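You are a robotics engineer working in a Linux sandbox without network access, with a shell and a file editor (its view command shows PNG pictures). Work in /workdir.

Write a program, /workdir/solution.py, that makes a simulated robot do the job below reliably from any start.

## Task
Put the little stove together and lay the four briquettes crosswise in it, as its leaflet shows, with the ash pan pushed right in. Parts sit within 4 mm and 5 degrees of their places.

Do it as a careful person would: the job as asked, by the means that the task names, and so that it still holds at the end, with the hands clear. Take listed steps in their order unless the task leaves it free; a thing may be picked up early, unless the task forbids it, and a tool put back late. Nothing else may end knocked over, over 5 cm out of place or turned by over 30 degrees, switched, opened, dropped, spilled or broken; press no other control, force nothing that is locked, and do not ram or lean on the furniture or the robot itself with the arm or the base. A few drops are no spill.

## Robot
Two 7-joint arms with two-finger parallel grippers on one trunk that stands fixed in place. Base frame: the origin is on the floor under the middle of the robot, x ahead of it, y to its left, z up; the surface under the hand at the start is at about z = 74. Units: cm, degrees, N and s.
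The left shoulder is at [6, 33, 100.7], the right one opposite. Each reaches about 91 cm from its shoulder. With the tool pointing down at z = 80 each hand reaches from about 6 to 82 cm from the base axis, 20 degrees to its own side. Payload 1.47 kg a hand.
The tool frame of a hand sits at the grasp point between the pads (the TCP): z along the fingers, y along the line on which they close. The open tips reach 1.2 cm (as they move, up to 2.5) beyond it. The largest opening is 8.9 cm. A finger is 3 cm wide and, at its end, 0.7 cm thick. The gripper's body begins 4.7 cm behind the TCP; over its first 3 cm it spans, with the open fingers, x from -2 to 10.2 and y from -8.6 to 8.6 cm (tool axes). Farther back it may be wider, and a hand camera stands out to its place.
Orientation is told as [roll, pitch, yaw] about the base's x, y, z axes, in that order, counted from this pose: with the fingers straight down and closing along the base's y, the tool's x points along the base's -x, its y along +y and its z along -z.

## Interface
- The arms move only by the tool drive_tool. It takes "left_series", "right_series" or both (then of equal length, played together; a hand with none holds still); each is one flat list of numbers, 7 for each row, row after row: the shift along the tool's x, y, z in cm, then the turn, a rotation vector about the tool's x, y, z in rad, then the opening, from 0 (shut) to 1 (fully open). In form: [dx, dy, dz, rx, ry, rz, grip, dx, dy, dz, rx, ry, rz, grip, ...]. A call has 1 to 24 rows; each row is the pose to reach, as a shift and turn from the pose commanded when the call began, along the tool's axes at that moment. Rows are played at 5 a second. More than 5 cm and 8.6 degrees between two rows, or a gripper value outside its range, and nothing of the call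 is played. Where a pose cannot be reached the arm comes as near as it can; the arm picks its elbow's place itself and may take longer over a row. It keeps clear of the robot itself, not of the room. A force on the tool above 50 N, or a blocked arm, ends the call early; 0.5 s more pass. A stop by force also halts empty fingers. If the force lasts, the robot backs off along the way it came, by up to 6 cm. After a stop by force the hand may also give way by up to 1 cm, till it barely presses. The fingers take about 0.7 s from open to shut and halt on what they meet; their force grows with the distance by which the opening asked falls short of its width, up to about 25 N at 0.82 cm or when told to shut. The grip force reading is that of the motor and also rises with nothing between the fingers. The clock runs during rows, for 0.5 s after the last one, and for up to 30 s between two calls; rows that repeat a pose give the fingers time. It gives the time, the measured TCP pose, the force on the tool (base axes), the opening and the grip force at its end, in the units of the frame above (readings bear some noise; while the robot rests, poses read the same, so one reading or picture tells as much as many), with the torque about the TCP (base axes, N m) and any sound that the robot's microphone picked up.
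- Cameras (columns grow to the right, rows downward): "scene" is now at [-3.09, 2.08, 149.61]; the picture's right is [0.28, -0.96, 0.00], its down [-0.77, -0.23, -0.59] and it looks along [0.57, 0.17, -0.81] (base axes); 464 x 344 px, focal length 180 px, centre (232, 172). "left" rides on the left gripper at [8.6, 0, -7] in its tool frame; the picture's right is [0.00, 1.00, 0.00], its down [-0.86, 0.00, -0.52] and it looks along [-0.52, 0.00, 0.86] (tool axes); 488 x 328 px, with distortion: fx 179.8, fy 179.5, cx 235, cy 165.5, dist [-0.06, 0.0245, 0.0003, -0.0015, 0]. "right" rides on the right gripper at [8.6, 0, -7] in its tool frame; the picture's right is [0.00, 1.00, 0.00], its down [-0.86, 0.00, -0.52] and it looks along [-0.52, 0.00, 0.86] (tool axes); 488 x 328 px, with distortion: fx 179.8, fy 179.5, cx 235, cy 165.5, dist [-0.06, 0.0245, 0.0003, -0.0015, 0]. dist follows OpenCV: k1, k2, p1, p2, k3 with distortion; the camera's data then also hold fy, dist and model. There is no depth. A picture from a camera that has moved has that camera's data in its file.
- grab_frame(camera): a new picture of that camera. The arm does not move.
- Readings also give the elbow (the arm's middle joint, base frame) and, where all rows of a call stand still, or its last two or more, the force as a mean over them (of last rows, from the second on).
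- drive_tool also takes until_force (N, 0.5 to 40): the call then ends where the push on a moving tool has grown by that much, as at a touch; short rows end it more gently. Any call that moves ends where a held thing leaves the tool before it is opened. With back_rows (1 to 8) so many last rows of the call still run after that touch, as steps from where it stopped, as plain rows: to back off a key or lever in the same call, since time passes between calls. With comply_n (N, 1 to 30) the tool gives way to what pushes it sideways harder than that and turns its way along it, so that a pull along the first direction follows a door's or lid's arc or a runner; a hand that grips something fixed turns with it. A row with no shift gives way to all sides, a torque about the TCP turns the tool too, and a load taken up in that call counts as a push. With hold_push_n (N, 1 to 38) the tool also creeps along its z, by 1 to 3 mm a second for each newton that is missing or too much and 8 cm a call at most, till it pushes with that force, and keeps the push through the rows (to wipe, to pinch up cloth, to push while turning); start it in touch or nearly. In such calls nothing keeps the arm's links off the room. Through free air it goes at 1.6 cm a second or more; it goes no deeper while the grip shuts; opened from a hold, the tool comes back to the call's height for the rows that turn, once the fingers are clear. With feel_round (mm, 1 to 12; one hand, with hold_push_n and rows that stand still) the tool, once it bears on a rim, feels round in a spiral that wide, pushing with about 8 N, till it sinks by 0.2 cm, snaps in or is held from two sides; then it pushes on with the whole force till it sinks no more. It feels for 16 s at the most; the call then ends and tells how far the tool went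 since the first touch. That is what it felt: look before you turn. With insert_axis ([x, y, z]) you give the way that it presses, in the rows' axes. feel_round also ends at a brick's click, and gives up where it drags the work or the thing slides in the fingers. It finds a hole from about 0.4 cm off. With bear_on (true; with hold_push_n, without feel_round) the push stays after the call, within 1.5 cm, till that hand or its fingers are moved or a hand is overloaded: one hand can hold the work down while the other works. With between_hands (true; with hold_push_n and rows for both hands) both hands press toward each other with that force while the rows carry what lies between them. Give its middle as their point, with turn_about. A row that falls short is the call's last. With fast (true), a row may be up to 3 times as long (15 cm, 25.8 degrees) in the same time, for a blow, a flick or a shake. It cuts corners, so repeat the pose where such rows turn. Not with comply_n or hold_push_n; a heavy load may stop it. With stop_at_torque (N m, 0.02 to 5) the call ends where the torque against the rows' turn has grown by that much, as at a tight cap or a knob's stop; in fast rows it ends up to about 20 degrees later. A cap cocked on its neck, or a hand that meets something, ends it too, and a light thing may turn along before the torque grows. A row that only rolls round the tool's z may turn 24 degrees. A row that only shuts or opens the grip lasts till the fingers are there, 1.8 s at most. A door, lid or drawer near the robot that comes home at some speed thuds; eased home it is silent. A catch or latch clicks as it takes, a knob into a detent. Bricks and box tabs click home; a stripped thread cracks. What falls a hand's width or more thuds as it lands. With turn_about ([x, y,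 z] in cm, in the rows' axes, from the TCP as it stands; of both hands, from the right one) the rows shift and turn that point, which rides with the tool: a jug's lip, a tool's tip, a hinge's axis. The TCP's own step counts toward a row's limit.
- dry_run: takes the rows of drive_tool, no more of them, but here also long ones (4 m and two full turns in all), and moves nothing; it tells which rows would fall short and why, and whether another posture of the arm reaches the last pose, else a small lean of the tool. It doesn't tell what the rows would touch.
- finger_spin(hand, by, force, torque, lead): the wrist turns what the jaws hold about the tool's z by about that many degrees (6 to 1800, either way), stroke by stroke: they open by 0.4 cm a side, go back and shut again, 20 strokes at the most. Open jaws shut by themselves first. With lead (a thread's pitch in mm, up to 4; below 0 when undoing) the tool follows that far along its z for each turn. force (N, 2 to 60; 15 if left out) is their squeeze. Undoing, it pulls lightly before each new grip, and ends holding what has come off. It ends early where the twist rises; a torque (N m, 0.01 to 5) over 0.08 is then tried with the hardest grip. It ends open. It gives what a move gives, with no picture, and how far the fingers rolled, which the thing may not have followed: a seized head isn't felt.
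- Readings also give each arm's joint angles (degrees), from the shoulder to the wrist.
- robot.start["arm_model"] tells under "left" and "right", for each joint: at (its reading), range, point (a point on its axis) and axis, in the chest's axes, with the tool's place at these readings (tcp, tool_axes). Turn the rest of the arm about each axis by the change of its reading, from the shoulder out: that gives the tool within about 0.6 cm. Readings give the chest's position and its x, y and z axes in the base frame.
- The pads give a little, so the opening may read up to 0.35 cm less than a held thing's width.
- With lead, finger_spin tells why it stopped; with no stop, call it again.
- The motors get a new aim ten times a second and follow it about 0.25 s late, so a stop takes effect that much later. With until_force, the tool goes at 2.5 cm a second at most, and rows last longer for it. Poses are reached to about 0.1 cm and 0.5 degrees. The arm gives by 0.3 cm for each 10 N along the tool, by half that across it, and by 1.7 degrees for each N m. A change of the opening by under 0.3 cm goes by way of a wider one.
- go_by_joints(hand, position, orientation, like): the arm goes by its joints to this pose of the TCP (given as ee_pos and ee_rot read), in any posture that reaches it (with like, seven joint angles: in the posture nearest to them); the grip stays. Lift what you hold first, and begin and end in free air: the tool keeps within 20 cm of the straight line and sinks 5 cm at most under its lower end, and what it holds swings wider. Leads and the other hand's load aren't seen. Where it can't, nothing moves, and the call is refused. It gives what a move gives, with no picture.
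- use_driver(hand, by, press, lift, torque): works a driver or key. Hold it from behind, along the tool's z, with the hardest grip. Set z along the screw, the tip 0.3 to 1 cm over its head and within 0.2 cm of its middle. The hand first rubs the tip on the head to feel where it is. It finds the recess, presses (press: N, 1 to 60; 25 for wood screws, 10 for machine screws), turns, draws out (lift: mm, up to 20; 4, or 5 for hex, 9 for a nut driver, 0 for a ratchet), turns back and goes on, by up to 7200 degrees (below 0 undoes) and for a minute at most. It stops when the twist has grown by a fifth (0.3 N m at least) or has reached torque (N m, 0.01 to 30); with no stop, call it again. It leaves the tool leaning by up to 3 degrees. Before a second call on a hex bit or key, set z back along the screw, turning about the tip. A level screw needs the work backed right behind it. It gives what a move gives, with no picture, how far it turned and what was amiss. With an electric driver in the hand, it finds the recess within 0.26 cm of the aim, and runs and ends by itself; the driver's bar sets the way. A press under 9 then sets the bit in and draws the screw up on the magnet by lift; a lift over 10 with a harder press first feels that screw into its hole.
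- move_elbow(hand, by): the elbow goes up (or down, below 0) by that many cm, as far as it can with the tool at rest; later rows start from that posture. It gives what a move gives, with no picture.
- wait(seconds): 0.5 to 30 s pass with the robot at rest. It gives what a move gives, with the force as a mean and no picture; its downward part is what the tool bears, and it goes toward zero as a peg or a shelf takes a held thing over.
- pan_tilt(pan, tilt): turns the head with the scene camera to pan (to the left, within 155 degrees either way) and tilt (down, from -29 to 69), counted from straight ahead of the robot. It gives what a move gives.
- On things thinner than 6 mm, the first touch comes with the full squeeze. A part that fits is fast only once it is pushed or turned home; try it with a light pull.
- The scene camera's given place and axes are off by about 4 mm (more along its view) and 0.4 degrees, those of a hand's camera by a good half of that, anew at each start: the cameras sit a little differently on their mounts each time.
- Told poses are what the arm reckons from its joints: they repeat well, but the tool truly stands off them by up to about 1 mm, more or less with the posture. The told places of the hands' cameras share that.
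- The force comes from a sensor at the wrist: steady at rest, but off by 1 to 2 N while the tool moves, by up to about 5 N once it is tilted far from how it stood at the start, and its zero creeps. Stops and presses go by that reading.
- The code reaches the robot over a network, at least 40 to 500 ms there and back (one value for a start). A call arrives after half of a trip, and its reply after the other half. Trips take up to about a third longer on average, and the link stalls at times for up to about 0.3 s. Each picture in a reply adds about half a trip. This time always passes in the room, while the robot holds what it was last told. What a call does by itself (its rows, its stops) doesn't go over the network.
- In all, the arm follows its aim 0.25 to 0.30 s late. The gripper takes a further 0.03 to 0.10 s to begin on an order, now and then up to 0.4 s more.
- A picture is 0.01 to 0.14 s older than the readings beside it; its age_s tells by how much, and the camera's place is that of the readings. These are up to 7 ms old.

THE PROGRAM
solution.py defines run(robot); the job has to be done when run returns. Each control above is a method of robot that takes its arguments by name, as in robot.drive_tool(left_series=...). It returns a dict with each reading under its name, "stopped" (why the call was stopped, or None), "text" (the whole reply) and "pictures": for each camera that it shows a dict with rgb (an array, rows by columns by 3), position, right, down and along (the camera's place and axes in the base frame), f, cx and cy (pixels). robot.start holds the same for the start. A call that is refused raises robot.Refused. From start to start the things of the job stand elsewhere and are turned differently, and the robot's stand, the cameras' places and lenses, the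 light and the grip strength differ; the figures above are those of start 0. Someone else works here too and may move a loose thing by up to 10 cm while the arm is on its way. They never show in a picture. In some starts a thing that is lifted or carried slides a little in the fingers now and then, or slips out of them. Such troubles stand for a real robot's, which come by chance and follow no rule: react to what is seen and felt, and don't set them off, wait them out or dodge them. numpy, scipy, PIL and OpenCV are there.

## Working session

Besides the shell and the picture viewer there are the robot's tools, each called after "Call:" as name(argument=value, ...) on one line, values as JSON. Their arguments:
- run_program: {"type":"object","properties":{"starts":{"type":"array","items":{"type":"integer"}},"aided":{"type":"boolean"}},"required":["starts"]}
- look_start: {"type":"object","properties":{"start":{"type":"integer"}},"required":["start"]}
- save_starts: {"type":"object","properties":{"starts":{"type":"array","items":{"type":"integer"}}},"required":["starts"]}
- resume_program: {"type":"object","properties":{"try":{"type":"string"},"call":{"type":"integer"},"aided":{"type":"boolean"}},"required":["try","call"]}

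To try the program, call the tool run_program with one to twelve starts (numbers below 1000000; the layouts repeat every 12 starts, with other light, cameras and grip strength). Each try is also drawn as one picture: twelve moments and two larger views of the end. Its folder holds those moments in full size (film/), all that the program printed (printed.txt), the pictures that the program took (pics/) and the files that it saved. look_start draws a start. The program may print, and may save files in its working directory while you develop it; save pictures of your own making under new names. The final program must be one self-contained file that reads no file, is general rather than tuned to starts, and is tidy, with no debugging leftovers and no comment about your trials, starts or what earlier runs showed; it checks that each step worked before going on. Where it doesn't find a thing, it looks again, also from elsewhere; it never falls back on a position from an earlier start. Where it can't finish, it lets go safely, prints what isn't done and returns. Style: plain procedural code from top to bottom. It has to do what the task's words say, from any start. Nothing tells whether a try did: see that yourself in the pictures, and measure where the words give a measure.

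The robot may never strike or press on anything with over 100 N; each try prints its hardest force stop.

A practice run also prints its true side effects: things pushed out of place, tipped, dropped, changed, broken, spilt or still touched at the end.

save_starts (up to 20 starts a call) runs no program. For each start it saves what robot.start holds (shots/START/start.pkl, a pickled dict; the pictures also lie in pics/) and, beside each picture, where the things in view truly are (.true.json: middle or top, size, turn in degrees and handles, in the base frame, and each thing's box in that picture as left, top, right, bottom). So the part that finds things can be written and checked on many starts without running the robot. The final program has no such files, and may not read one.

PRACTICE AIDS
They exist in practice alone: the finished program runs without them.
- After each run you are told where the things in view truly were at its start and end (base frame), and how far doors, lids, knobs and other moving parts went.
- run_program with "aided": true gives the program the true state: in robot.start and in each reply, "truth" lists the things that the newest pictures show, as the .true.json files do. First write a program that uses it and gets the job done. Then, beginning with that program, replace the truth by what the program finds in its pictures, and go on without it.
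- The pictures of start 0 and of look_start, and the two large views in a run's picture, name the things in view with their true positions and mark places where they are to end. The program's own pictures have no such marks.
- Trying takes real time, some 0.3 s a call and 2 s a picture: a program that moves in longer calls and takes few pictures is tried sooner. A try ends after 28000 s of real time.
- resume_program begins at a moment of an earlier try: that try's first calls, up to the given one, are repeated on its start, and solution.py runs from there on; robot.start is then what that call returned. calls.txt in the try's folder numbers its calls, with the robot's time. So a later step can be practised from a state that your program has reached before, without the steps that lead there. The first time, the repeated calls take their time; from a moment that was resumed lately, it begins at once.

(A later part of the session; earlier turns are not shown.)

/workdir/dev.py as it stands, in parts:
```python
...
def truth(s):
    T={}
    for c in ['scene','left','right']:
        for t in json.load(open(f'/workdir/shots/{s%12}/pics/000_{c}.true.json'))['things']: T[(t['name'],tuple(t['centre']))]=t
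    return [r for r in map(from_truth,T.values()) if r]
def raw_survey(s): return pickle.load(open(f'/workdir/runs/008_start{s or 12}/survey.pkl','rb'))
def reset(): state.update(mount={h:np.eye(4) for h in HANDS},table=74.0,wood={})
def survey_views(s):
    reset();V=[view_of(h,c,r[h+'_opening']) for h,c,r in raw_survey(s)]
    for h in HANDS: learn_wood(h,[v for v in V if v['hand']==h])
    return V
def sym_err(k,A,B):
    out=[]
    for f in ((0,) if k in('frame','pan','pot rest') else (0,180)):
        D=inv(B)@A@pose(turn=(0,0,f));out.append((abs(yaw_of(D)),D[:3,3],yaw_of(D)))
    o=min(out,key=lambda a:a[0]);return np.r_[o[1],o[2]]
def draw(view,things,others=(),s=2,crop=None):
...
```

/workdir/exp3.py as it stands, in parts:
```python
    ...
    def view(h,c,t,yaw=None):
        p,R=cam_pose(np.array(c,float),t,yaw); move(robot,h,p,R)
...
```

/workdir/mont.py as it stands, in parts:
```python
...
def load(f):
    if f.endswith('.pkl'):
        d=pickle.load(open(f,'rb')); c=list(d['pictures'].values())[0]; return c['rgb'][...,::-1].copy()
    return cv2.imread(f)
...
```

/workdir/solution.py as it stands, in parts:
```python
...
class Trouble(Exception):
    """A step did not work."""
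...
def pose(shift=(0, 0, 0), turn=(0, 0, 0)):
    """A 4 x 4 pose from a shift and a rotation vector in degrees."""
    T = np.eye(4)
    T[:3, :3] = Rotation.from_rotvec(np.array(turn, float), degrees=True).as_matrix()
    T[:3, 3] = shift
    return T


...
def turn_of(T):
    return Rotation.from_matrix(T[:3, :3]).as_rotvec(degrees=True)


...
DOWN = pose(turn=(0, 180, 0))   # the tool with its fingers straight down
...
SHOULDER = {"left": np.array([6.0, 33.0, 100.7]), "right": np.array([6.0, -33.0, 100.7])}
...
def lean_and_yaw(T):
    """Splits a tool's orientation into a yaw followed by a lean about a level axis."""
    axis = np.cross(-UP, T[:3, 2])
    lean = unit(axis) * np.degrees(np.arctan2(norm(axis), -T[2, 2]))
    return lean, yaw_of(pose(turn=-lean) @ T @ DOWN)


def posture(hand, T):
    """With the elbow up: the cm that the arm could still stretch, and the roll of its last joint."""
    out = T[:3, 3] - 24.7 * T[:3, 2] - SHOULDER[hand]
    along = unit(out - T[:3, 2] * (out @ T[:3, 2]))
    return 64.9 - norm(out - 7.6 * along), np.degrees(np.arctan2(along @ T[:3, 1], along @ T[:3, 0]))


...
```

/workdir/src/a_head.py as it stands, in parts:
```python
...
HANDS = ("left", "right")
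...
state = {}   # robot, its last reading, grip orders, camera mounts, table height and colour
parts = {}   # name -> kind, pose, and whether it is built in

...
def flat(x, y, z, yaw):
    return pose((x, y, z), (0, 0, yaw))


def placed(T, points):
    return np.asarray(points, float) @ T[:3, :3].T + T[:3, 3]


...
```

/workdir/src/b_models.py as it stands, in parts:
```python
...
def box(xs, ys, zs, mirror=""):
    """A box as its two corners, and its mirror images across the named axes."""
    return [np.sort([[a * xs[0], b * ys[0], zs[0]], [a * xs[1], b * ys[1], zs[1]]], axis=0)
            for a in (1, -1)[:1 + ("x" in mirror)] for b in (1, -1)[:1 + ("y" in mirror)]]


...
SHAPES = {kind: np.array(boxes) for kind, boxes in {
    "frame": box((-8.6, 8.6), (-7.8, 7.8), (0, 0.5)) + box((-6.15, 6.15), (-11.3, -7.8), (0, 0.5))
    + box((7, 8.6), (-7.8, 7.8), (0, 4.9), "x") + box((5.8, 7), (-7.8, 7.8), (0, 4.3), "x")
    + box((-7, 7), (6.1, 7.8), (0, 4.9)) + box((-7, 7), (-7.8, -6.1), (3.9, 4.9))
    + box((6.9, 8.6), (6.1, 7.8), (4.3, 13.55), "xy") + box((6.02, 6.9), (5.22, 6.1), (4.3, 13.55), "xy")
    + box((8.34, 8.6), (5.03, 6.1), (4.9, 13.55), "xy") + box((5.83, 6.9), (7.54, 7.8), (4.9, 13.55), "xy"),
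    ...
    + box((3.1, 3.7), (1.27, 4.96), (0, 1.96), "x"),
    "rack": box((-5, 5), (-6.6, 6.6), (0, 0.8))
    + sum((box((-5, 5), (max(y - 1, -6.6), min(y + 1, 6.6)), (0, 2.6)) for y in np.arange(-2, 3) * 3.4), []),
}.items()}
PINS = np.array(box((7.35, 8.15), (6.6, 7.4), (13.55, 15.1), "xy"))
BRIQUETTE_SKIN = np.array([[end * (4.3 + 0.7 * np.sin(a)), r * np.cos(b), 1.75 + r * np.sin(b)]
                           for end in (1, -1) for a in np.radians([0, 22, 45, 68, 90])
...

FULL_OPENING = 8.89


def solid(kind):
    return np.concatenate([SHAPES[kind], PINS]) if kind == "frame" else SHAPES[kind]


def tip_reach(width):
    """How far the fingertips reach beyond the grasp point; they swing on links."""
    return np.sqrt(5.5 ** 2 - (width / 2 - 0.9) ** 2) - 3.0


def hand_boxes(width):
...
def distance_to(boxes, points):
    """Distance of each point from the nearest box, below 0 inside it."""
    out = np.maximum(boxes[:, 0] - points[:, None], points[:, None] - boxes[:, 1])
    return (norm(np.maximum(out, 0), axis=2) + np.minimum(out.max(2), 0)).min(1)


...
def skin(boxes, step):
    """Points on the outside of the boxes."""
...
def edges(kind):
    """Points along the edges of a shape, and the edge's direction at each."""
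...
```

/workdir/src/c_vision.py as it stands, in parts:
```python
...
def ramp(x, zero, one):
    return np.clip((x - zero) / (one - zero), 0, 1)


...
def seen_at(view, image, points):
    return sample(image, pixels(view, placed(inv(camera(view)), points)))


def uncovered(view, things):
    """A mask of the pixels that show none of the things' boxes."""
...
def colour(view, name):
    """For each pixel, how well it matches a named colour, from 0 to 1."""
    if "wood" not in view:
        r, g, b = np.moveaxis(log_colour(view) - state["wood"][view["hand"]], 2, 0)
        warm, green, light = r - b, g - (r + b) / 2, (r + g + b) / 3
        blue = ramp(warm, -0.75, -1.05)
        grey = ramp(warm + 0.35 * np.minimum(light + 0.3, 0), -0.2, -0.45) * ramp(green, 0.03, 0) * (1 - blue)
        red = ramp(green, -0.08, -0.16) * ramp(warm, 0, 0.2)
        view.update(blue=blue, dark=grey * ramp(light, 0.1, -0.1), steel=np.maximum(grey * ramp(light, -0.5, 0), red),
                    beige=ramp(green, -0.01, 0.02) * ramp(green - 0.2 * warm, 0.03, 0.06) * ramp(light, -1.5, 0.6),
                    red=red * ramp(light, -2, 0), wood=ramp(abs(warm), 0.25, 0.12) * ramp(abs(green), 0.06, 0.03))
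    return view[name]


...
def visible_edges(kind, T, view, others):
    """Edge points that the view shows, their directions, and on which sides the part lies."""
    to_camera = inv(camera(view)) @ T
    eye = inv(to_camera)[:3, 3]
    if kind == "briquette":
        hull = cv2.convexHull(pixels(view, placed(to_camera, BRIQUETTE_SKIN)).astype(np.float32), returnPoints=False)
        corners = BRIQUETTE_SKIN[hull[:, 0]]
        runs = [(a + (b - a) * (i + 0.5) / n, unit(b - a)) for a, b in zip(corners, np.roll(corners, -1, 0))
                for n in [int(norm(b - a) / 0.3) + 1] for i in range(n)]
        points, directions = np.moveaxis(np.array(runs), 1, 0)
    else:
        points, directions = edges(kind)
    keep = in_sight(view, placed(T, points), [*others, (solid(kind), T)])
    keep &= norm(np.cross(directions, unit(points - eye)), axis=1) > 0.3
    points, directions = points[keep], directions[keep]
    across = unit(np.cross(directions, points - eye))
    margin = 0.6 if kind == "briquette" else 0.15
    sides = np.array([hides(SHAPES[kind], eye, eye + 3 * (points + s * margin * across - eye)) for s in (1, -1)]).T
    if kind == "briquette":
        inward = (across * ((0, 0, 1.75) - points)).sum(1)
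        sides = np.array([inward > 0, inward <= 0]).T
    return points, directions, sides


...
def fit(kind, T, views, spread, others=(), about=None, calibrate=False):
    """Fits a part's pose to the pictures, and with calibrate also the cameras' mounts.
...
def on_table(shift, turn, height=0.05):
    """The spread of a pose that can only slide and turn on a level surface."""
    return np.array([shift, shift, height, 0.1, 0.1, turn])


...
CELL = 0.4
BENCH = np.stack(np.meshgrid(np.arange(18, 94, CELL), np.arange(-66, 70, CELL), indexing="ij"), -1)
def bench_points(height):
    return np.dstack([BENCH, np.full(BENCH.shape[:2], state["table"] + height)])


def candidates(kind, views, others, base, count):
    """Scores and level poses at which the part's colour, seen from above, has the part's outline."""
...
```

```bash
cd /workdir && python3 - <<'EOF'
s=open('src/c_vision.py').read()
s=s.replace("* ramp(green, 0.03, 0) * (1 - blue)","* ramp(green, 0.03, 0)\n        grey *= ramp(warm, -1.25, -0.95)")
s+='''

def footprint(kind, T):
    """Distance of each bench cell from the part, seen from above."""
    points = placed(T, skin(SHAPES[kind], CELL))[:, :2]
    i, j = np.clip(np.rint((points - BENCH[0, 0]) / CELL).astype(int), 0, np.array(BENCH.shape[:2]) - 1).T
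    free = np.ones(BENCH.shape[:2], np.uint8)
    free[i, j] = 0
    return cv2.distanceTransform(free, cv2.DIST_L2, 5) * CELL


def things(*but):
    """Boxes and poses of all that is known, but for the named parts."""
    known = [(solid(p["kind"]), p["pose"]) for p in parts if all(p is not q for q in but)]
    return known + [(RACK_SLOT, T) for T in state["rack"]]


def frame_pose():
    return parts[0]["pose"]


def set_frame(F):
    """Notes a new pose of the frame; what is built in goes along."""
    change = F @ inv(frame_pose())
    for part in parts:
        if part["built"]:
            part["pose"] = change @ part["pose"]


def find_frame(views):
    """Finds the frame. The first time, the two cameras' mounts are measured on it as well."""
    first, results = not parts, []
    for score, T in candidates("frame", views, [], 0, 6):
        if first:
            state["mount"] = {hand: np.eye(4) for hand in HANDS}
        inside = [(solid(p["kind"]), T @ inv(frame_pose()) @ p["pose"]) for p in parts[1:] if p["built"]]
        T, share = fit("frame", T, views, on_table(0.6, 3), inside, calibrate=first)
        T, share = fit("frame", T, views, on_table(0.2, 1), inside, calibrate=first)
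        results.append((score + share, share, T, dict(state["mount"])))
    if not results or max(r[1] for r in results) < 0.6:
        return False
    _, _, F, state["mount"] = max(results, key=lambda r: r[0])
    if first:
        parts.append({"kind": "frame", "pose": F, "built": True})
    set_frame(F)
    return True


def find_loose_parts(views):
    """Finds all parts that are not built in yet. Returns the kinds of which one is missing."""
    parts[:], state["rack"], missing = [p for p in parts if p["built"]], [], []
    for kind in ("pan", "grate", "narrow tile", "wide tile", "pot rest", "briquette"):
        wanted = sum(k == kind for k, _ in PLACES) - sum(p["kind"] == kind for p in parts)
        if not wanted:
            continue
        results, base = [], 0.8 * ("tile" in kind)
        for score, T in candidates(kind, views, things()[:1], base, wanted + 5):
            T, share = fit(kind, T, views, on_table(0.5, 3), things() + [(RACK_SLOT, T)] * ("tile" in kind))
            results.append((score + share, T))
        for value, T in sorted(results, key=lambda r: -r[0]):
            body = placed(T, skin(SHAPES[kind], 1))
            shared = np.mean([distance_to(boxes, placed(inv(P), body)) < 0.3 for boxes, P in things()], axis=1)
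            if wanted and value > 0.95 and shared.max() < 0.15:
                parts.append({"kind": kind, "pose": T, "built": False})
                state["rack"] += [T] * ("tile" in kind)
                wanted -= 1
        missing += [kind] * wanted
    return missing


def map_clutter(views):
    """For each bench cell, up to what height something unknown may stand there."""
    masks = [view["clear"] * uncovered(view, things()) for view in views]
    taken = np.min([footprint(p["kind"], p["pose"]) for p in parts], axis=0) > 2
    state["clutter"] = np.zeros(BENCH.shape[:2])
    for height in np.arange(0, 17, 2.0):
        points = bench_points(height)
        seen = np.array([seen_at(view, mask, points) > 0.9 for view, mask in zip(views, masks)])
        wood = np.array([seen_at(view, colour(view, "wood"), points) > 0.5 for view in views])
        taken &= seen.any(0) & ~(seen & wood).any(0)
        state["clutter"][cv2.morphologyEx(taken.astype(np.uint8), cv2.MORPH_OPEN, np.ones((2, 2))) > 0] = height + 1


def at_cells(grid, points):
    """Reads a map of the bench at level positions."""
    cells = np.clip(np.rint((points[..., :2] - BENCH[0, 0]) / CELL).astype(int), 0, np.array(grid.shape) - 1)
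    return grid[cells[..., 0], cells[..., 1]]
'''
open('src/c_vision.py','w').write(s)
s=open('src/b_models.py').read()
a=s.index('    "rack": box');b=s.index('}.items()}')
s=s[:a]+s[b:]
s=s.replace('BRIQUETTE_SKIN =','RACK_SLOT = np.array(box((-5, 5), (0.7, 1.6), (-0.8, 1.8), "y") + box((-5, 5), (-1.6, 1.6), (-0.8, -0.1)))\nBRIQUETTE_SKIN =')
s=s.replace('FULL_OPENING = 8.89\n','''# The leaflet's steps: each part and its place in the frame.
PLACES = [("pan", flat(0, -7.8, 0.5, 90)), ("grate", flat(0, 0, 4.3, 0)),
          ("briquette", flat(0, 2.68, 4.9, 0)), ("briquette", flat(0, -2.68, 4.9, 0)),
          ("briquette", flat(2.68, 0, 8.4, 90)), ("briquette", flat(-2.68, 0, 8.4, 90)),
          ("narrow tile", flat(7.62, 0, 4.9, 90)), ("narrow tile", flat(-7.62, 0, 4.9, 90)),
          ("wide tile", flat(0, 6.82, 4.9, 0)), ("wide tile", flat(0, -6.82, 4.9, 0)),
          ("pot rest", flat(7.75, 0, 13.55, 90)), ("pot rest", flat(-7.75, 0, 13.55, -90))]

FULL_OPENING = 8.89
''')
open('src/b_models.py','w').write(s)
s=open('src/a_head.py').read()
s=s.replace('parts = {}   # name -> kind, pose, and whether it is built in','parts = []   # the frame, then each other part: kind, pose, and whether it is built in')
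open('src/a_head.py','w').write(s)
EOF
sed -i "s/^def reset(): /def reset(): parts.clear();/; s/wood={})/wood={},rack=[])/" dev.py
cat > t7.py <<'EOF'
from dev import *
import sys
np.set_printoptions(precision=2,suppress=True,linewidth=200)
for s in map(int,sys.argv[1:]):
    V=survey_views(s);TR=truth(s);t=time.time()
    ok=find_frame(V);t1=time.time()-t;m=find_loose_parts(V);map_clutter(V)
    o=''
    for p in parts:
        e=min((sym_err(p['kind'],p['pose'],B) for a,B in TR if a==p['kind']),key=lambda e:norm(e[:2])+abs(e[3])/10)
        o+=' %s %.2f/%.1f'%(p['kind'][:2],norm(e[:2]),e[3])
    print(s,ok,m,o,round(t1),round(time.time()-t))
    pickle.dump((dict(state),list(parts)),open(f'pics/world{s}.pkl','wb'))
EOF
export OMP_NUM_THREADS=1 OPENBLAS_NUM_THREADS=1; (python3 t7.py 0 1 2 3 4 5 > o1.txt & python3 t7.py 6 7 8 9 10 11 > o2.txt; wait); cat o1.txt o2.txt
cat >> dev.py <<'EOF'
def load_world(s):
    st,pp=pickle.load(open(f'/workdir/pics/world{s}.pkl','rb'));state.update(st);parts[:]=pp
def world_map(extra=()):
    im=np.dstack([255-state['clutter']*12-40*(state['clutter']>0)]*3).clip(0,255).astype(np.uint8)
    for p in parts: im[footprint(p['kind'],p['pose'])==0]=(255,100,0) if p['kind']=='frame' else (0,160,0)
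    for k,T,c in extra:
        f=footprint(k,T);im[(f>0)&(f<0.5)]=c
    return im[::-1,::-1]
EOF
python3 - <<'EOF'
from dev import *
I=[]
for s in range(12): load_world(s);I.append(world_map())
cv2.imwrite('pics/a.png',cv2.resize(np.vstack([np.hstack(I[i:i+4]) for i in (0,4,8)]),None,fx=1.3,fy=1.3))
EOF
```

```text
0 True []  fr 0.03/-0.3 pa 0.07/0.3 gr 0.07/0.2 na 0.08/-0.4 na 0.10/0.0 wi 0.09/-0.2 wi 0.16/0.3 po 0.09/-0.2 po 0.06/0.2 br 0.03/-0.3 br 0.02/-1.8 br 0.12/0.0 br 0.02/-1.6 17 29
1 True []  fr 0.27/0.4 pa 0.15/-0.3 gr 0.15/-0.2 na 0.19/-0.8 na 0.26/-1.0 wi 0.21/-1.9 wi 0.45/-3.1 po 0.31/0.2 po 0.17/0.1 br 0.14/-0.3 br 0.20/1.1 br 0.22/0.7 br 0.12/-0.3 17 25
2 True []  fr 0.05/-0.4 pa 0.11/-0.1 gr 0.08/0.1 na 0.10/0.5 na 0.09/0.4 wi 0.13/0.9 wi 0.11/0.3 po 0.09/-0.2 po 0.09/-0.1 br 0.12/1.3 br 0.10/0.8 br 0.06/0.5 br 0.10/-0.5 16 26
3 True []  fr 0.12/-0.0 pa 0.15/-0.2 gr 0.11/-0.8 na 0.06/-0.0 na 0.04/-0.5 wi 0.07/-0.3 wi 0.16/0.3 po 0.20/-0.4 po 0.19/-0.5 br 0.14/1.2 br 0.13/0.6 br 0.10/-0.9 br 0.14/-2.5 18 27
4 True []  fr 0.12/0.4 pa 0.14/0.3 gr 0.10/0.4 na 0.11/-0.5 na 0.10/-0.2 wi 0.25/-0.2 wi 0.25/0.1 po 0.11/0.2 po 0.15/-0.3 br 0.13/-0.4 br 0.12/-0.6 br 0.18/0.5 br 0.07/0.2 16 26
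5 True []  fr 0.11/0.5 pa 0.09/0.3 gr 0.08/-0.3 na 0.15/-0.4 na 0.17/-0.1 wi 0.28/-0.1 wi 0.32/-0.3 po 0.11/-0.2 po 0.11/-0.2 br 0.11/-0.3 br 0.20/-0.9 br 0.18/0.2 br 0.14/-1.1 16 26
6 True []  fr 0.06/-0.0 pa 0.19/0.1 gr 0.14/-0.3 na 0.15/-0.3 na 0.08/-0.0 wi 0.13/-0.2 wi 0.15/-0.2 po 0.09/0.1 po 0.11/0.1 br 0.12/-0.4 br 0.09/0.8 br 0.10/-0.5 br 0.04/-0.4 18 28
7 True []  fr 0.07/0.1 pa 0.13/-0.2 gr 0.07/-0.2 na 0.09/-0.8 na 0.09/-0.3 wi 0.16/-0.1 wi 0.16/-0.6 po 0.12/0.5 po 0.17/0.1 br 0.18/-0.8 br 0.25/0.4 br 0.16/0.0 br 0.14/-2.1 14 25
8 True []  fr 0.11/0.1 pa 0.18/-0.0 gr 0.17/0.3 na 0.12/-0.5 na 0.17/-0.1 wi 0.19/-0.1 wi 0.28/0.5 po 0.10/0.1 po 0.08/-0.5 br 0.17/0.7 br 0.14/-1.6 br 0.16/-2.0 br 0.15/-1.4 14 24
9 True []  fr 0.11/-0.0 pa 0.10/-0.3 gr 0.13/-0.2 na 0.24/-0.4 na 0.18/-0.9 wi 0.12/-1.1 wi 0.25/-1.4 po 0.09/0.5 po 0.17/0.8 br 0.03/-0.2 br 0.08/0.1 br 0.16/-1.6 br 0.10/0.7 16 24
10 True []  fr 0.21/0.3 pa 0.15/0.0 gr 0.27/-0.4 na 0.25/-0.3 na 0.16/-0.6 wi 0.32/-1.4 wi 0.25/-1.3 po 0.13/0.1 po 0.17/-0.1 br 0.12/1.4 br 0.23/-0.4 br 0.15/0.7 br 0.14/-1.3 16 24
11 True []  fr 0.15/0.0 pa 0.06/0.5 gr 0.17/0.1 na 0.10/0.7 na 0.04/0.7 wi 0.14/0.2 wi 0.09/-0.0 po 0.08/-0.2 po 0.12/0.4 br 0.20/-0.2 br 0.14/-0.7 br 0.15/0.0 br 0.20/-0.9 15 24
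```

View /workdir/pics/a.png

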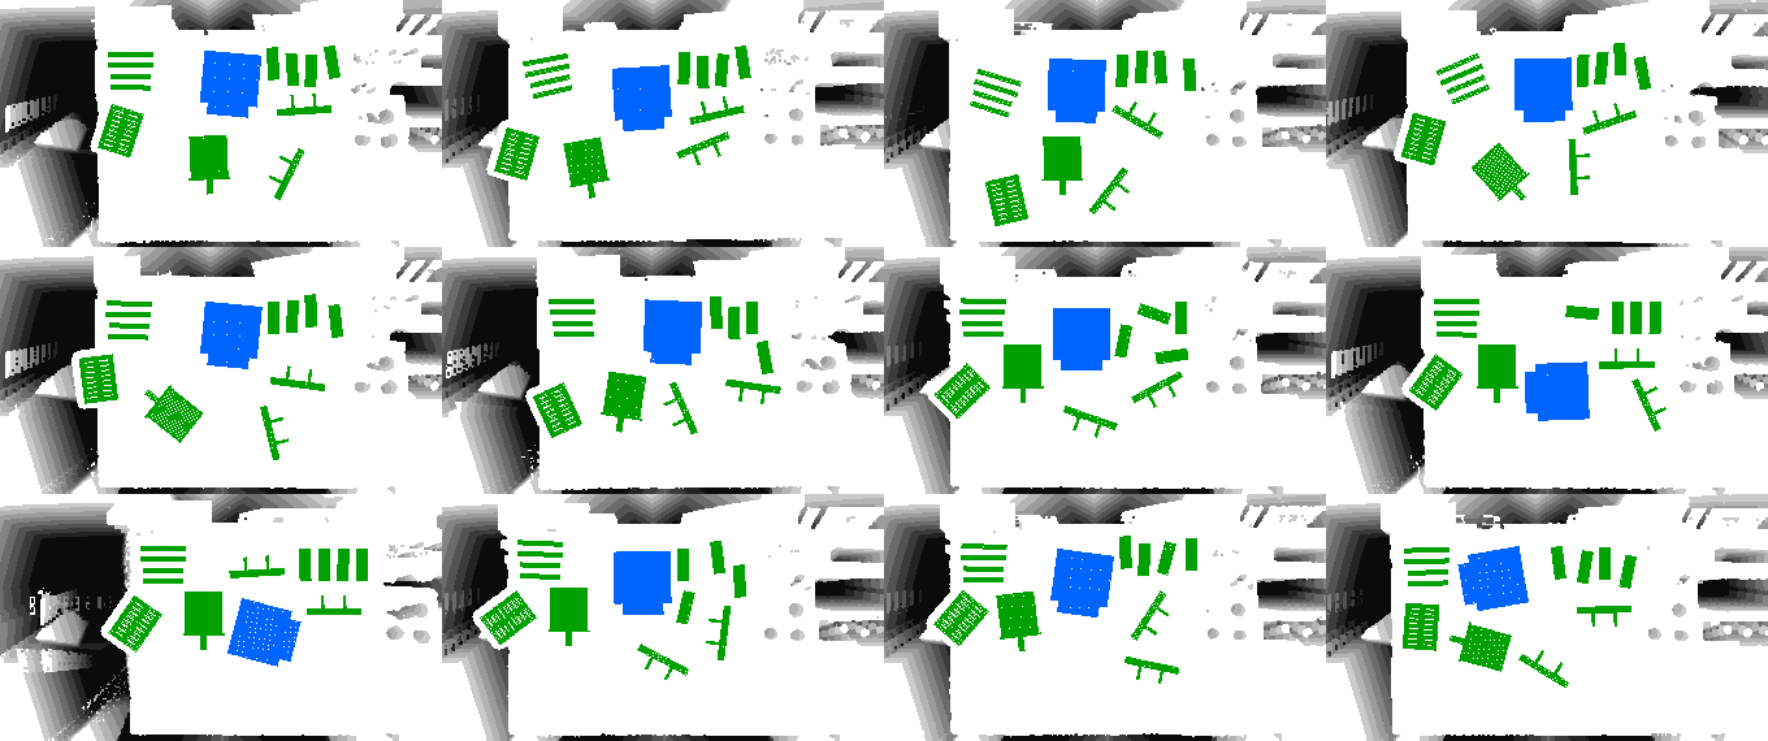

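```bash
cd /workdir
cat > src/e_plan.py <<'EOF'


# ---------------------------------------------------------------- choosing grasps

# kind: where the fingertips close on it, its width there, the opening to come with,
# and how far the tool may lean along the part and across it
GRIPS = {"pan": ((-2.9, 0, 0.35), 1.5, 4.0, 10, 3), "grate": ((0, 0, 0.72), 0.7, 3.0, 10, 3),
         "briquette": ((0, 0, 1.25), 3.5, 4.9, 30, 24), "pot rest": ((0, 0, 0.15), 1.8, 3.6, 15, 4),
         "narrow tile": ((0, 0, 6.6), 1.2, 2.4, 20, 7), "wide tile": ((0, 0, 6.6), 1.2, 2.4, 20, 7)}
OVERHEAD = 17.5   # height over the bench at which things are carried
PAN_RUN = 14.2    # how far in front of its place the pan starts


def raised(T, height):
    return pose((0, 0, height)) @ T


@functools.cache
def hand_skin(width):
    return skin(hand_boxes(width), 0.7)


def strain(hand, T):
    """A cost for being near the end of the arm's reach or of the wrist's roll."""
    spare, roll = posture(hand, T)
    return 2 * max(2.5 - spare, 0) ** 2 + 100 * (spare < 0.3) + (max(abs(roll) - 130, 0) / 8) ** 2 + abs(roll) / 300


def crowding(T, width, others):
    """A cost for the hand coming close to things; 100 or more where it would touch a known one."""
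    points = placed(T, hand_skin(width))
    points = points[points[:, 2] < state["table"] + OVERHEAD]
    cost = min(np.sum(points[:, 2] - state["table"] < at_cells(state["clutter"], points)) / 15, 15)
    for boxes, P in others:
        local = placed(inv(P), points)
        near = local[((local > boxes[:, 0].min(0) - 1) & (local < boxes[:, 1].max(0) + 1)).all(1)]
        if len(near):
            distance = distance_to(boxes, near).min()
            cost += 8 * max(1 - distance, 0) ** 2 + 100 * (distance < 0.03)
    return cost


def way_in(kind, goal, built):
    """The part's poses from over its goal down to it."""
    start = goal @ pose((-PAN_RUN, 0, 0)) if kind == "pan" and built else goal
    top = state["table"] + OVERHEAD - goal[2, 3]
    return [raised(start, height) for height in np.linspace(top, 0, 6)] + [goal]


def best_goal(hand, part, grip, goal, built):
    """Of the ways round in which the part may lie at its goal, the one that suits this grip best."""
    options, others = [], things(part)
    for flip in (0,) if part["kind"] in ("pan", "pot rest") else (0, 180):
        tools = [T @ grip for T in way_in(part["kind"], goal @ flat(0, 0, 0, flip), built)]
        cost = max(strain(hand, T) for T in tools[1:])
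        if cost < 300:
            cost += max(crowding(T, GRIPS[part["kind"]][1] + 0.6, others) for T in tools[2:])
        options.append((cost, flip))
    return min(options)


def best_grasp(part, goal, built):
    """Cost, hand, the tool's pose on the part, and the tilt that gripping gives the part."""
    site, width, wide, most, most_across = GRIPS[part["kind"]]
    pivot = pose((0, 0, 1.75) if part["kind"] == "briquette" else site)
    others, options = things(part), []
    for hand, flip, lean in itertools.product(HANDS, (0, 180), np.arange(-most, most + 1, 5.0)):
        grip = (pose(site, (0, 0, flip)) @ pose((np.clip(-0.04 * lean, -0.8, 0.8), 0, 0), (0, lean, 0))
                @ DOWN @ pose((0, 0, -tip_reach(width) - 1.5 * np.tan(np.radians(abs(lean))))))
        for across in np.linspace(-most_across, most_across, 9):
            tilt = pivot @ pose(turn=(across, 0, 0)) @ inv(pivot)
            tools = [part["pose"] @ tilt @ raised(grip, height) for height in (0, 2, 4.5)]
            cost = 6 * (lean / most) ** 2 + 5 * (across / most_across) ** 2 + strain(hand, tools[2])
            options.append((cost, hand, grip, tilt, tools))
    best, placing = (np.inf,), {}
    for cost, hand, grip, tilt, tools in sorted(options, key=lambda option: option[0]):
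        if cost > min(best[0], 300):
            break
        if (hand, id(grip)) not in placing:
            placing[hand, id(grip)] = best_goal(hand, part, grip, goal, built)[0]
        cost += placing[hand, id(grip)]
        if cost < best[0]:
            cost += max(crowding(T, wide, others) for T in tools)
            best = min(best, (cost, hand, grip, tilt), key=lambda option: option[0])
    return best


# ---------------------------------------------------------------- choosing where the frame stands

# Level poses are pairs of complex numbers here: a position and a heading.
POSTS = np.array([7.3 + 6.5j, -7.3 + 6.5j, 7.3 - 6.5j, -7.3 - 6.5j])
REACH = {"pan": 68, "grate": 67, "briquette": 69, "narrow tile": 66, "wide tile": 66, "pot rest": 68}
TRAIL = 14.5   # drawn by a post, the frame follows like a trailer of this length
FIXED = 1 << 20


def level(T):
    return complex(*T[:2, 3]), complex(*T[:2, 0])


def lifted(position, heading):
    return flat(position.real, position.imag, state["table"], np.degrees(np.angle(heading)))


def at_level(grid, points):
    return at_cells(grid, np.stack([points.real, points.imag], -1))


def drawn(position, heading, post, pull):
    """The frame's pose after a post has been drawn by a straight pull."""
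    angle = np.angle(heading * post / pull)
    turned = heading * np.exp(1j * (2 * np.arctan(np.tan(angle / 2) * np.exp(-abs(pull) / TRAIL)) - angle))
    return position + pull + (heading - turned) * post, turned


def frame_outline():
    corners = np.array([8.6 + 7.8j, 8.6 - 7.8j, 6.2 - 7.8j, 6.2 - 11.3j, 0.8 - 11.3j, 0.8 - 12.8j])
    corners = np.concatenate([corners, -corners[::-1].conj()])
    return np.concatenate([np.linspace(a, b, int(abs(b - a) / 1.2) + 1, endpoint=False)
                           for a, b in zip(corners, np.roll(corners, -1))])


def pan_corridor():
    return np.array([x + 1j * y for x in np.linspace(-6.6, 6.6, 11) for y in np.arange(-11.3, -28, -1.2)
                     if y > -23 or abs(x) < 3])


def beyond_reach(position, heading, places):
    """By how many cm the worst of these places lies too far for the hands that can fetch its part."""
    worst = np.zeros(np.shape(position))
    for kind, seat in places:
        spots = np.array([-10.7j, -(10.7 + PAN_RUN) * 1j] if kind == "pan" else [level(seat)[0]])
        spots = np.asarray(position)[..., None] + np.asarray(heading)[..., None] * spots
        for part in (p for p in parts if p["kind"] == kind and not p["built"]):
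            far = {hand: norm((part["pose"][:3, 3] - SHOULDER[hand])[:2]) for hand in HANDS}
            over = [np.maximum(abs(spots - complex(*SHOULDER[hand][:2])) - REACH[kind], 26 - spots.real).max(-1)
                    for hand in HANDS if far[hand] <= max(min(far.values()), 66)]
            worst = np.maximum(worst, np.min(over, axis=0))
    return worst


def obstacle_map():
    """For each bench cell, one bit for each loose part that lies there, and FIXED for the rest."""
    position, heading = level(frame_pose())
    bits = np.where(cv2.dilate(state["clutter"], np.ones((5, 5))) > 0, FIXED, 0)
    room = np.full(bits.shape, 9.0)
    for i, part in enumerate(parts):
        if not part["built"]:
            distance = footprint(part["kind"], part["pose"])
            margin = np.clip(at_level(distance, position + heading * frame_outline()).min() - 0.45, 0, 0.9)
            bits |= np.where(distance <= margin, FIXED if "tile" in part["kind"] else 1 << i, 0)
            room = np.minimum(room, distance) if part["kind"] != "pan" else room
    for T in state["rack"]:
        bits |= np.where(footprint("narrow tile", T) <= 0.9, FIXED, 0)
    return bits, room


def in_pans_way(bits, position, heading):
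    pans = sum(1 << i for i, part in enumerate(parts) if part["kind"] == "pan")
    corridor = np.asarray(position)[..., None] + np.asarray(heading)[..., None] * pan_corridor()
    return np.bitwise_or.reduce(at_level(bits, corridor), axis=-1) & ~pans


def plan_frame(needed, later):
    """Up to three pulls that bring the places within reach, and the parts that lie in the way."""
    bits, room = obstacle_map()
    outline, farthest = frame_outline(), max(frame_pose()[0, 3], 60) + 1
    lengths, ways = np.arange(1.5, 25, 1.5), np.exp(1j * np.radians(np.arange(0, 360, 15)))
    shoulders = np.array([complex(*SHOULDER[hand][:2]) for hand in HANDS])

    def judge(position, heading, hit, effort):
        if needed[0][0] == "pan":
            hit = hit | in_pans_way(bits, position, heading)
        gap = at_level(room, position[:, None] + heading[:, None] * outline).min(1)
        return (effort + 25 * sum((hit >> i) & 1 for i in range(len(parts))) + 1000 * (hit >= FIXED)
                + 30 * beyond_reach(position, heading, needed) + np.minimum(3 * beyond_reach(position, heading, later), 15)
                + 2.5 * np.maximum(5 - gap, 0)), hit

    position, heading = level(frame_pose())
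    cost, hit = judge(np.array([position]), np.array([heading]), np.array([0]), 0.0)
    best, beam = (cost[0], hit[0], []), [(position, heading, 0, 0.0, [])]
    for _ in range(3):
        grown = []
        for (position, heading, swept, effort, pulls), post in itertools.product(beam, POSTS):
            pull = ways[abs(np.angle(heading * post / ways)) < np.radians(115), None] * lengths
            to, turned = drawn(position, heading, post, pull)
            touched = np.bitwise_or.reduce(at_level(bits, to[..., None] + turned[..., None] * outline), axis=2)
            touched = np.bitwise_or.accumulate(touched, axis=1) | swept
            hitch = position + heading * post
            far = np.maximum(abs((hitch + pull)[..., None] - shoulders), abs(hitch - shoulders)).min(2)
            keep = (touched < FIXED) & (far < 67) & (to.real < farthest) & (abs(pull) > 2)
            if keep.any():
                pull, to, turned, touched = pull[keep], to[keep], turned[keep], touched[keep]
                spent = effort + 7 + 0.3 * abs(pull)
                cost, hit = judge(to, turned, touched, spent)
                grown += [(cost[i], hit[i], (to[i], turned[i], touched[i], spent[i], pulls + [(post, pull[i])]))
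                          for i in np.argsort(cost)[:40:2]]
        grown.sort(key=lambda option: option[0])
        if grown and grown[0][0] < best[0]:
            best = (*grown[0][:2], grown[0][2][4])
        beam = [option[2] for option in grown[:80:2]]
    if best[1] >= FIXED:
        raise Trouble("there is no room to slide the pan in")
    return best[2], [part for i, part in enumerate(parts) if best[1] >> i & 1]


def free_spot(part, pulls):
    """A pose on the bench for a part, clear of all else and of where the frame is going."""
    position, heading = level(frame_pose())
    used = [position + heading * frame_outline()]
    for post, pull in pulls:
        used += [p + h * frame_outline() for p, h in zip(*drawn(position, heading, post, pull * np.linspace(0.1, 1, 10)))]
        position, heading = drawn(position, heading, post, pull)
    used = np.concatenate(used + [position + heading * pan_corridor()])
    room = cv2.distanceTransform((state["clutter"] == 0).astype(np.uint8), cv2.DIST_L2, 5) * CELL
    room = np.min([room] + [footprint(p["kind"], p["pose"]) for p in parts if p is not part], axis=0)
    body, options = skin(SHAPES[part["kind"]], 1.5), []
    now, facing = level(part["pose"])
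    for x, y, turn in itertools.product(range(30, 68, 2), range(-44, 45, 2), (0, 45, 90, 135)):
        T = lifted(complex(x, y), facing * np.exp(1j * np.radians(turn)))
        points = placed(T, body)
        gap = at_cells(room, points).min()
        if gap > 1.5 and points[:, 0].min() > 26:
            gap = min(gap, abs((points[::4, 0] + 1j * points[::4, 1])[:, None] - used[::2]).min() - 1)
            options.append((6 * max(6 - gap, 0) + 100 * (gap < 1) + 0.5 * abs(complex(x, y) - now) + turn / 45, T))
    return min(options, key=lambda option: option[0])[1]
EOF
python3 - <<'EOF'
s=open('/workdir/src/c_vision.py').read()
s=s.replace('''        points, directions = edges(kind)
''','''        points, directions = edges(kind)
        every = slice(None, None, 2 if norm(eye) > 30 and len(points) > 1000 else 1)
        points, directions = points[every], directions[every]
''')
s=s.replace("wood=ramp(abs(warm), 0.25, 0.12) * ramp(abs(green), 0.06, 0.03))","wood=ramp(abs(warm), 0.18, 0.08) * ramp(abs(green), 0.05, 0.025))")
s=s.replace("        taken &= seen.any(0) & ~(seen & wood).any(0)\n","        taken &= (seen & wood).sum(0) < 0.4 * seen.sum(0)\n")
open('/workdir/src/c_vision.py','w').write(s)
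EOF
cat > t9.py <<'EOF'
from dev import *
import sys
np.set_printoptions(precision=1,suppress=True,linewidth=200)
for s in map(int,sys.argv[1:]):
    V=survey_views(s);load_world(s);map_clutter(V);t=time.time();extra=[];o=''
    base=world_map()
    for n,(kind,seat) in enumerate(PLACES):
        need=PLACES[:1] if n==0 else PLACES[n:]
        p,h=level(frame_pose())
        if beyond_reach(p,h,need)>1 or (n==0 and in_pans_way(obstacle_map()[0],p,h)):
            pulls,blk=plan_frame(need,PLACES[n:]);o+=' PULL'+str([(np.round(a).item(),np.round(b).item()) for a,b in pulls])+str([b['kind'] for b in blk])
            for b in blk: b['pose']=free_spot(b,pulls);extra.append((b['kind'],b['pose'],(0,200,255)))
            for a,b in pulls: p,h=drawn(p,h,a,b);extra.append(('frame',lifted(p,h),(0,0,255) if n else (255,0,255)))
            set_frame(lifted(p,h));o+='->%.1f '%beyond_reach(p,h,need)
        r=min(((best_grasp(q,frame_pose()@seat,True),q) for q in parts if q['kind']==kind and not q['built']),key=lambda r:r[0][0])
        (c,hand,grip,tilt),q=r
        o+=' %s:%s%.0f(%.0f,%.0f)'%(kind[:2],hand[0],c,norm(lean_and_yaw(grip)[0]),turn_of(tilt)[0]);q.update(pose=frame_pose()@seat,built=True)
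    print(s,o,round(time.time()-t))
    base=base[::-1,::-1].copy()
    for k,T,c in extra:
        f=cv2.morphologyEx((footprint(k,T)<0.5).astype(np.uint8),cv2.MORPH_GRADIENT,np.ones((2,2)));base[f>0]=c
    cv2.imwrite(f'pics/w{s}.png',base[::-1,::-1])
EOF
export OMP_NUM_THREADS=1 OPENBLAS_NUM_THREADS=1; (python3 t9.py 0 1 2 3 4 5 > o1.txt & python3 t9.py 6 7 8 9 10 11 > o2.txt; wait); cat o1.txt o2.txt; python3 -c "
import cv2,numpy as np
I=[cv2.imread(f'pics/w{s}.png') for s in range(12)]
cv2.imwrite('pics/a.png',cv2.resize(np.vstack([np.hstack(I[i:i+4]) for i in (0,4,8)]),None,fx=1.3,fy=1.3))"
```

```text
0  pa:l4(0,0) PULL[((-7-6j), (-14+4j))][]->0.0  gr:l0(0,0) br:r5(0,0) br:r8(5,-6) br:r1(0,6) br:r3(5,6) na:l4(0,-2) na:l3(0,0) wi:l9(15,-2) wi:l8(5,-4) po:r2(0,0) po:r2(0,0) 5
1  pa:l4(0,0) PULL[((-7-6j), (-22+6j))][]->0.0  gr:l0(0,0) br:r6(5,-6) br:r8(5,6) br:r1(5,-6) br:r3(0,-6) na:l4(0,0) na:l3(0,0) wi:l10(15,-2) wi:l6(15,0) po:r2(0,0) po:r2(0,0) 5
2  pa:l4(0,0) PULL[((-7-6j), (-19-5j))][]->0.0  gr:l0(0,0) br:r5(0,0) br:r8(5,6) br:r1(5,-6) br:r2(5,-6) na:l4(0,0) na:l3(0,0) wi:l10(15,-2) wi:l6(5,0) po:r2(0,0) po:r2(0,0) 5
3  PULL[((-7-6j), (-3+3j))][]->0.0  pa:r4(0,0) PULL[((-7-6j), (-20+0j))][]->0.0  gr:l0(0,0) br:r5(0,0) br:r10(5,6) br:r1(5,6) br:r2(5,0) na:l4(0,-2) na:l4(0,-2) wi:l9(15,-2) wi:l6(5,0) po:r2(0,0) po:r2(5,0) 6
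4  pa:l4(0,0) PULL[((-7-6j), (-12+3j))][]->0.0  gr:l4(0,0) br:r5(0,0) br:r8(0,-6) br:r1(5,6) br:r2(0,0) na:l3(0,0) na:l3(0,0) wi:l10(5,-2) wi:l7(5,-2) po:r2(0,0) po:l2(0,0) 5
5  PULL[((-7-6j), (4+6j))][]->0.0  pa:l3(0,0) PULL[((-7-6j), (-22+6j)), ((-7-6j), (-8+0j))][]->0.0  gr:l1(0,0) br:r5(0,0) br:r8(5,-6) br:r3(5,6) br:r3(5,6) na:l4(0,-2) na:l3(0,0) wi:l9(5,-2) wi:l8(5,-4) po:r2(0,0) po:r2(0,0) 6
6  PULL[]['pot rest']->0.0  pa:l4(0,0) PULL[((-7-6j), (-18+0j))][]->0.0  gr:l0(0,0) br:l5(0,0) br:r7(0,0) br:r0(5,0) br:r2(0,0) na:l3(0,0) na:l3(0,0) wi:l9(5,-2) wi:l8(15,-4) po:r2(0,0) po:l2(0,0) 8
7  pa:l4(0,0) gr:l0(0,0) br:r5(0,-6) br:r8(5,-6) br:r1(5,6) br:r2(0,0) na:l4(0,-2) na:l4(0,-2) wi:l9(15,-2) wi:l8(5,-4) po:r2(0,0) po:r2(0,0) 5
8  pa:r4(0,0) PULL[((-7+6j), (-2+4j))][]->0.0  gr:l0(0,0) br:r6(0,-6) br:r8(0,-6) br:r1(0,-6) br:r3(10,0) na:l3(0,0) na:l3(0,0) wi:l10(5,-2) wi:l8(15,-4) po:r2(0,0) po:r2(0,0) 5
9  PULL[((-7-6j), 6j)][]->0.0  pa:l3(0,0) PULL[((-7-6j), (-22+0j)), ((-7-6j), (-12+3j))]['pot rest']->0.0  gr:l0(0,0) br:l5(0,0) br:r7(5,0) br:r1(5,6) br:r3(5,-6) na:l3(0,0) na:l3(0,0) wi:l10(5,-2) wi:l9(15,-5) po:r2(0,0) po:l3(0,0) 6
10  pa:l4(0,0) PULL[((-7-6j), (-17-5j))][]->0.0  gr:l0(0,0) br:r6(0,0) br:r9(0,-12) br:r3(15,0) br:r5(5,12) na:l4(0,0) na:l3(0,0) wi:l9(5,0) wi:l8(15,-4) po:r2(0,0) po:r2(0,0) 5
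11  PULL[((7-6j), (-3-10j))][]->0.0  pa:l4(0,0) PULL[((-7-6j), (-10-3j)), ((-7-6j), (-10-10j))][]->0.2  gr:l0(0,0) br:l6(10,-6) br:r7(0,6) br:r1(5,6) br:r2(0,0) na:l4(0,-2) na:l3(0,0) wi:l9(5,-2) wi:l7(5,-4) po:l2(0,0) po:r2(0,0) 6
```

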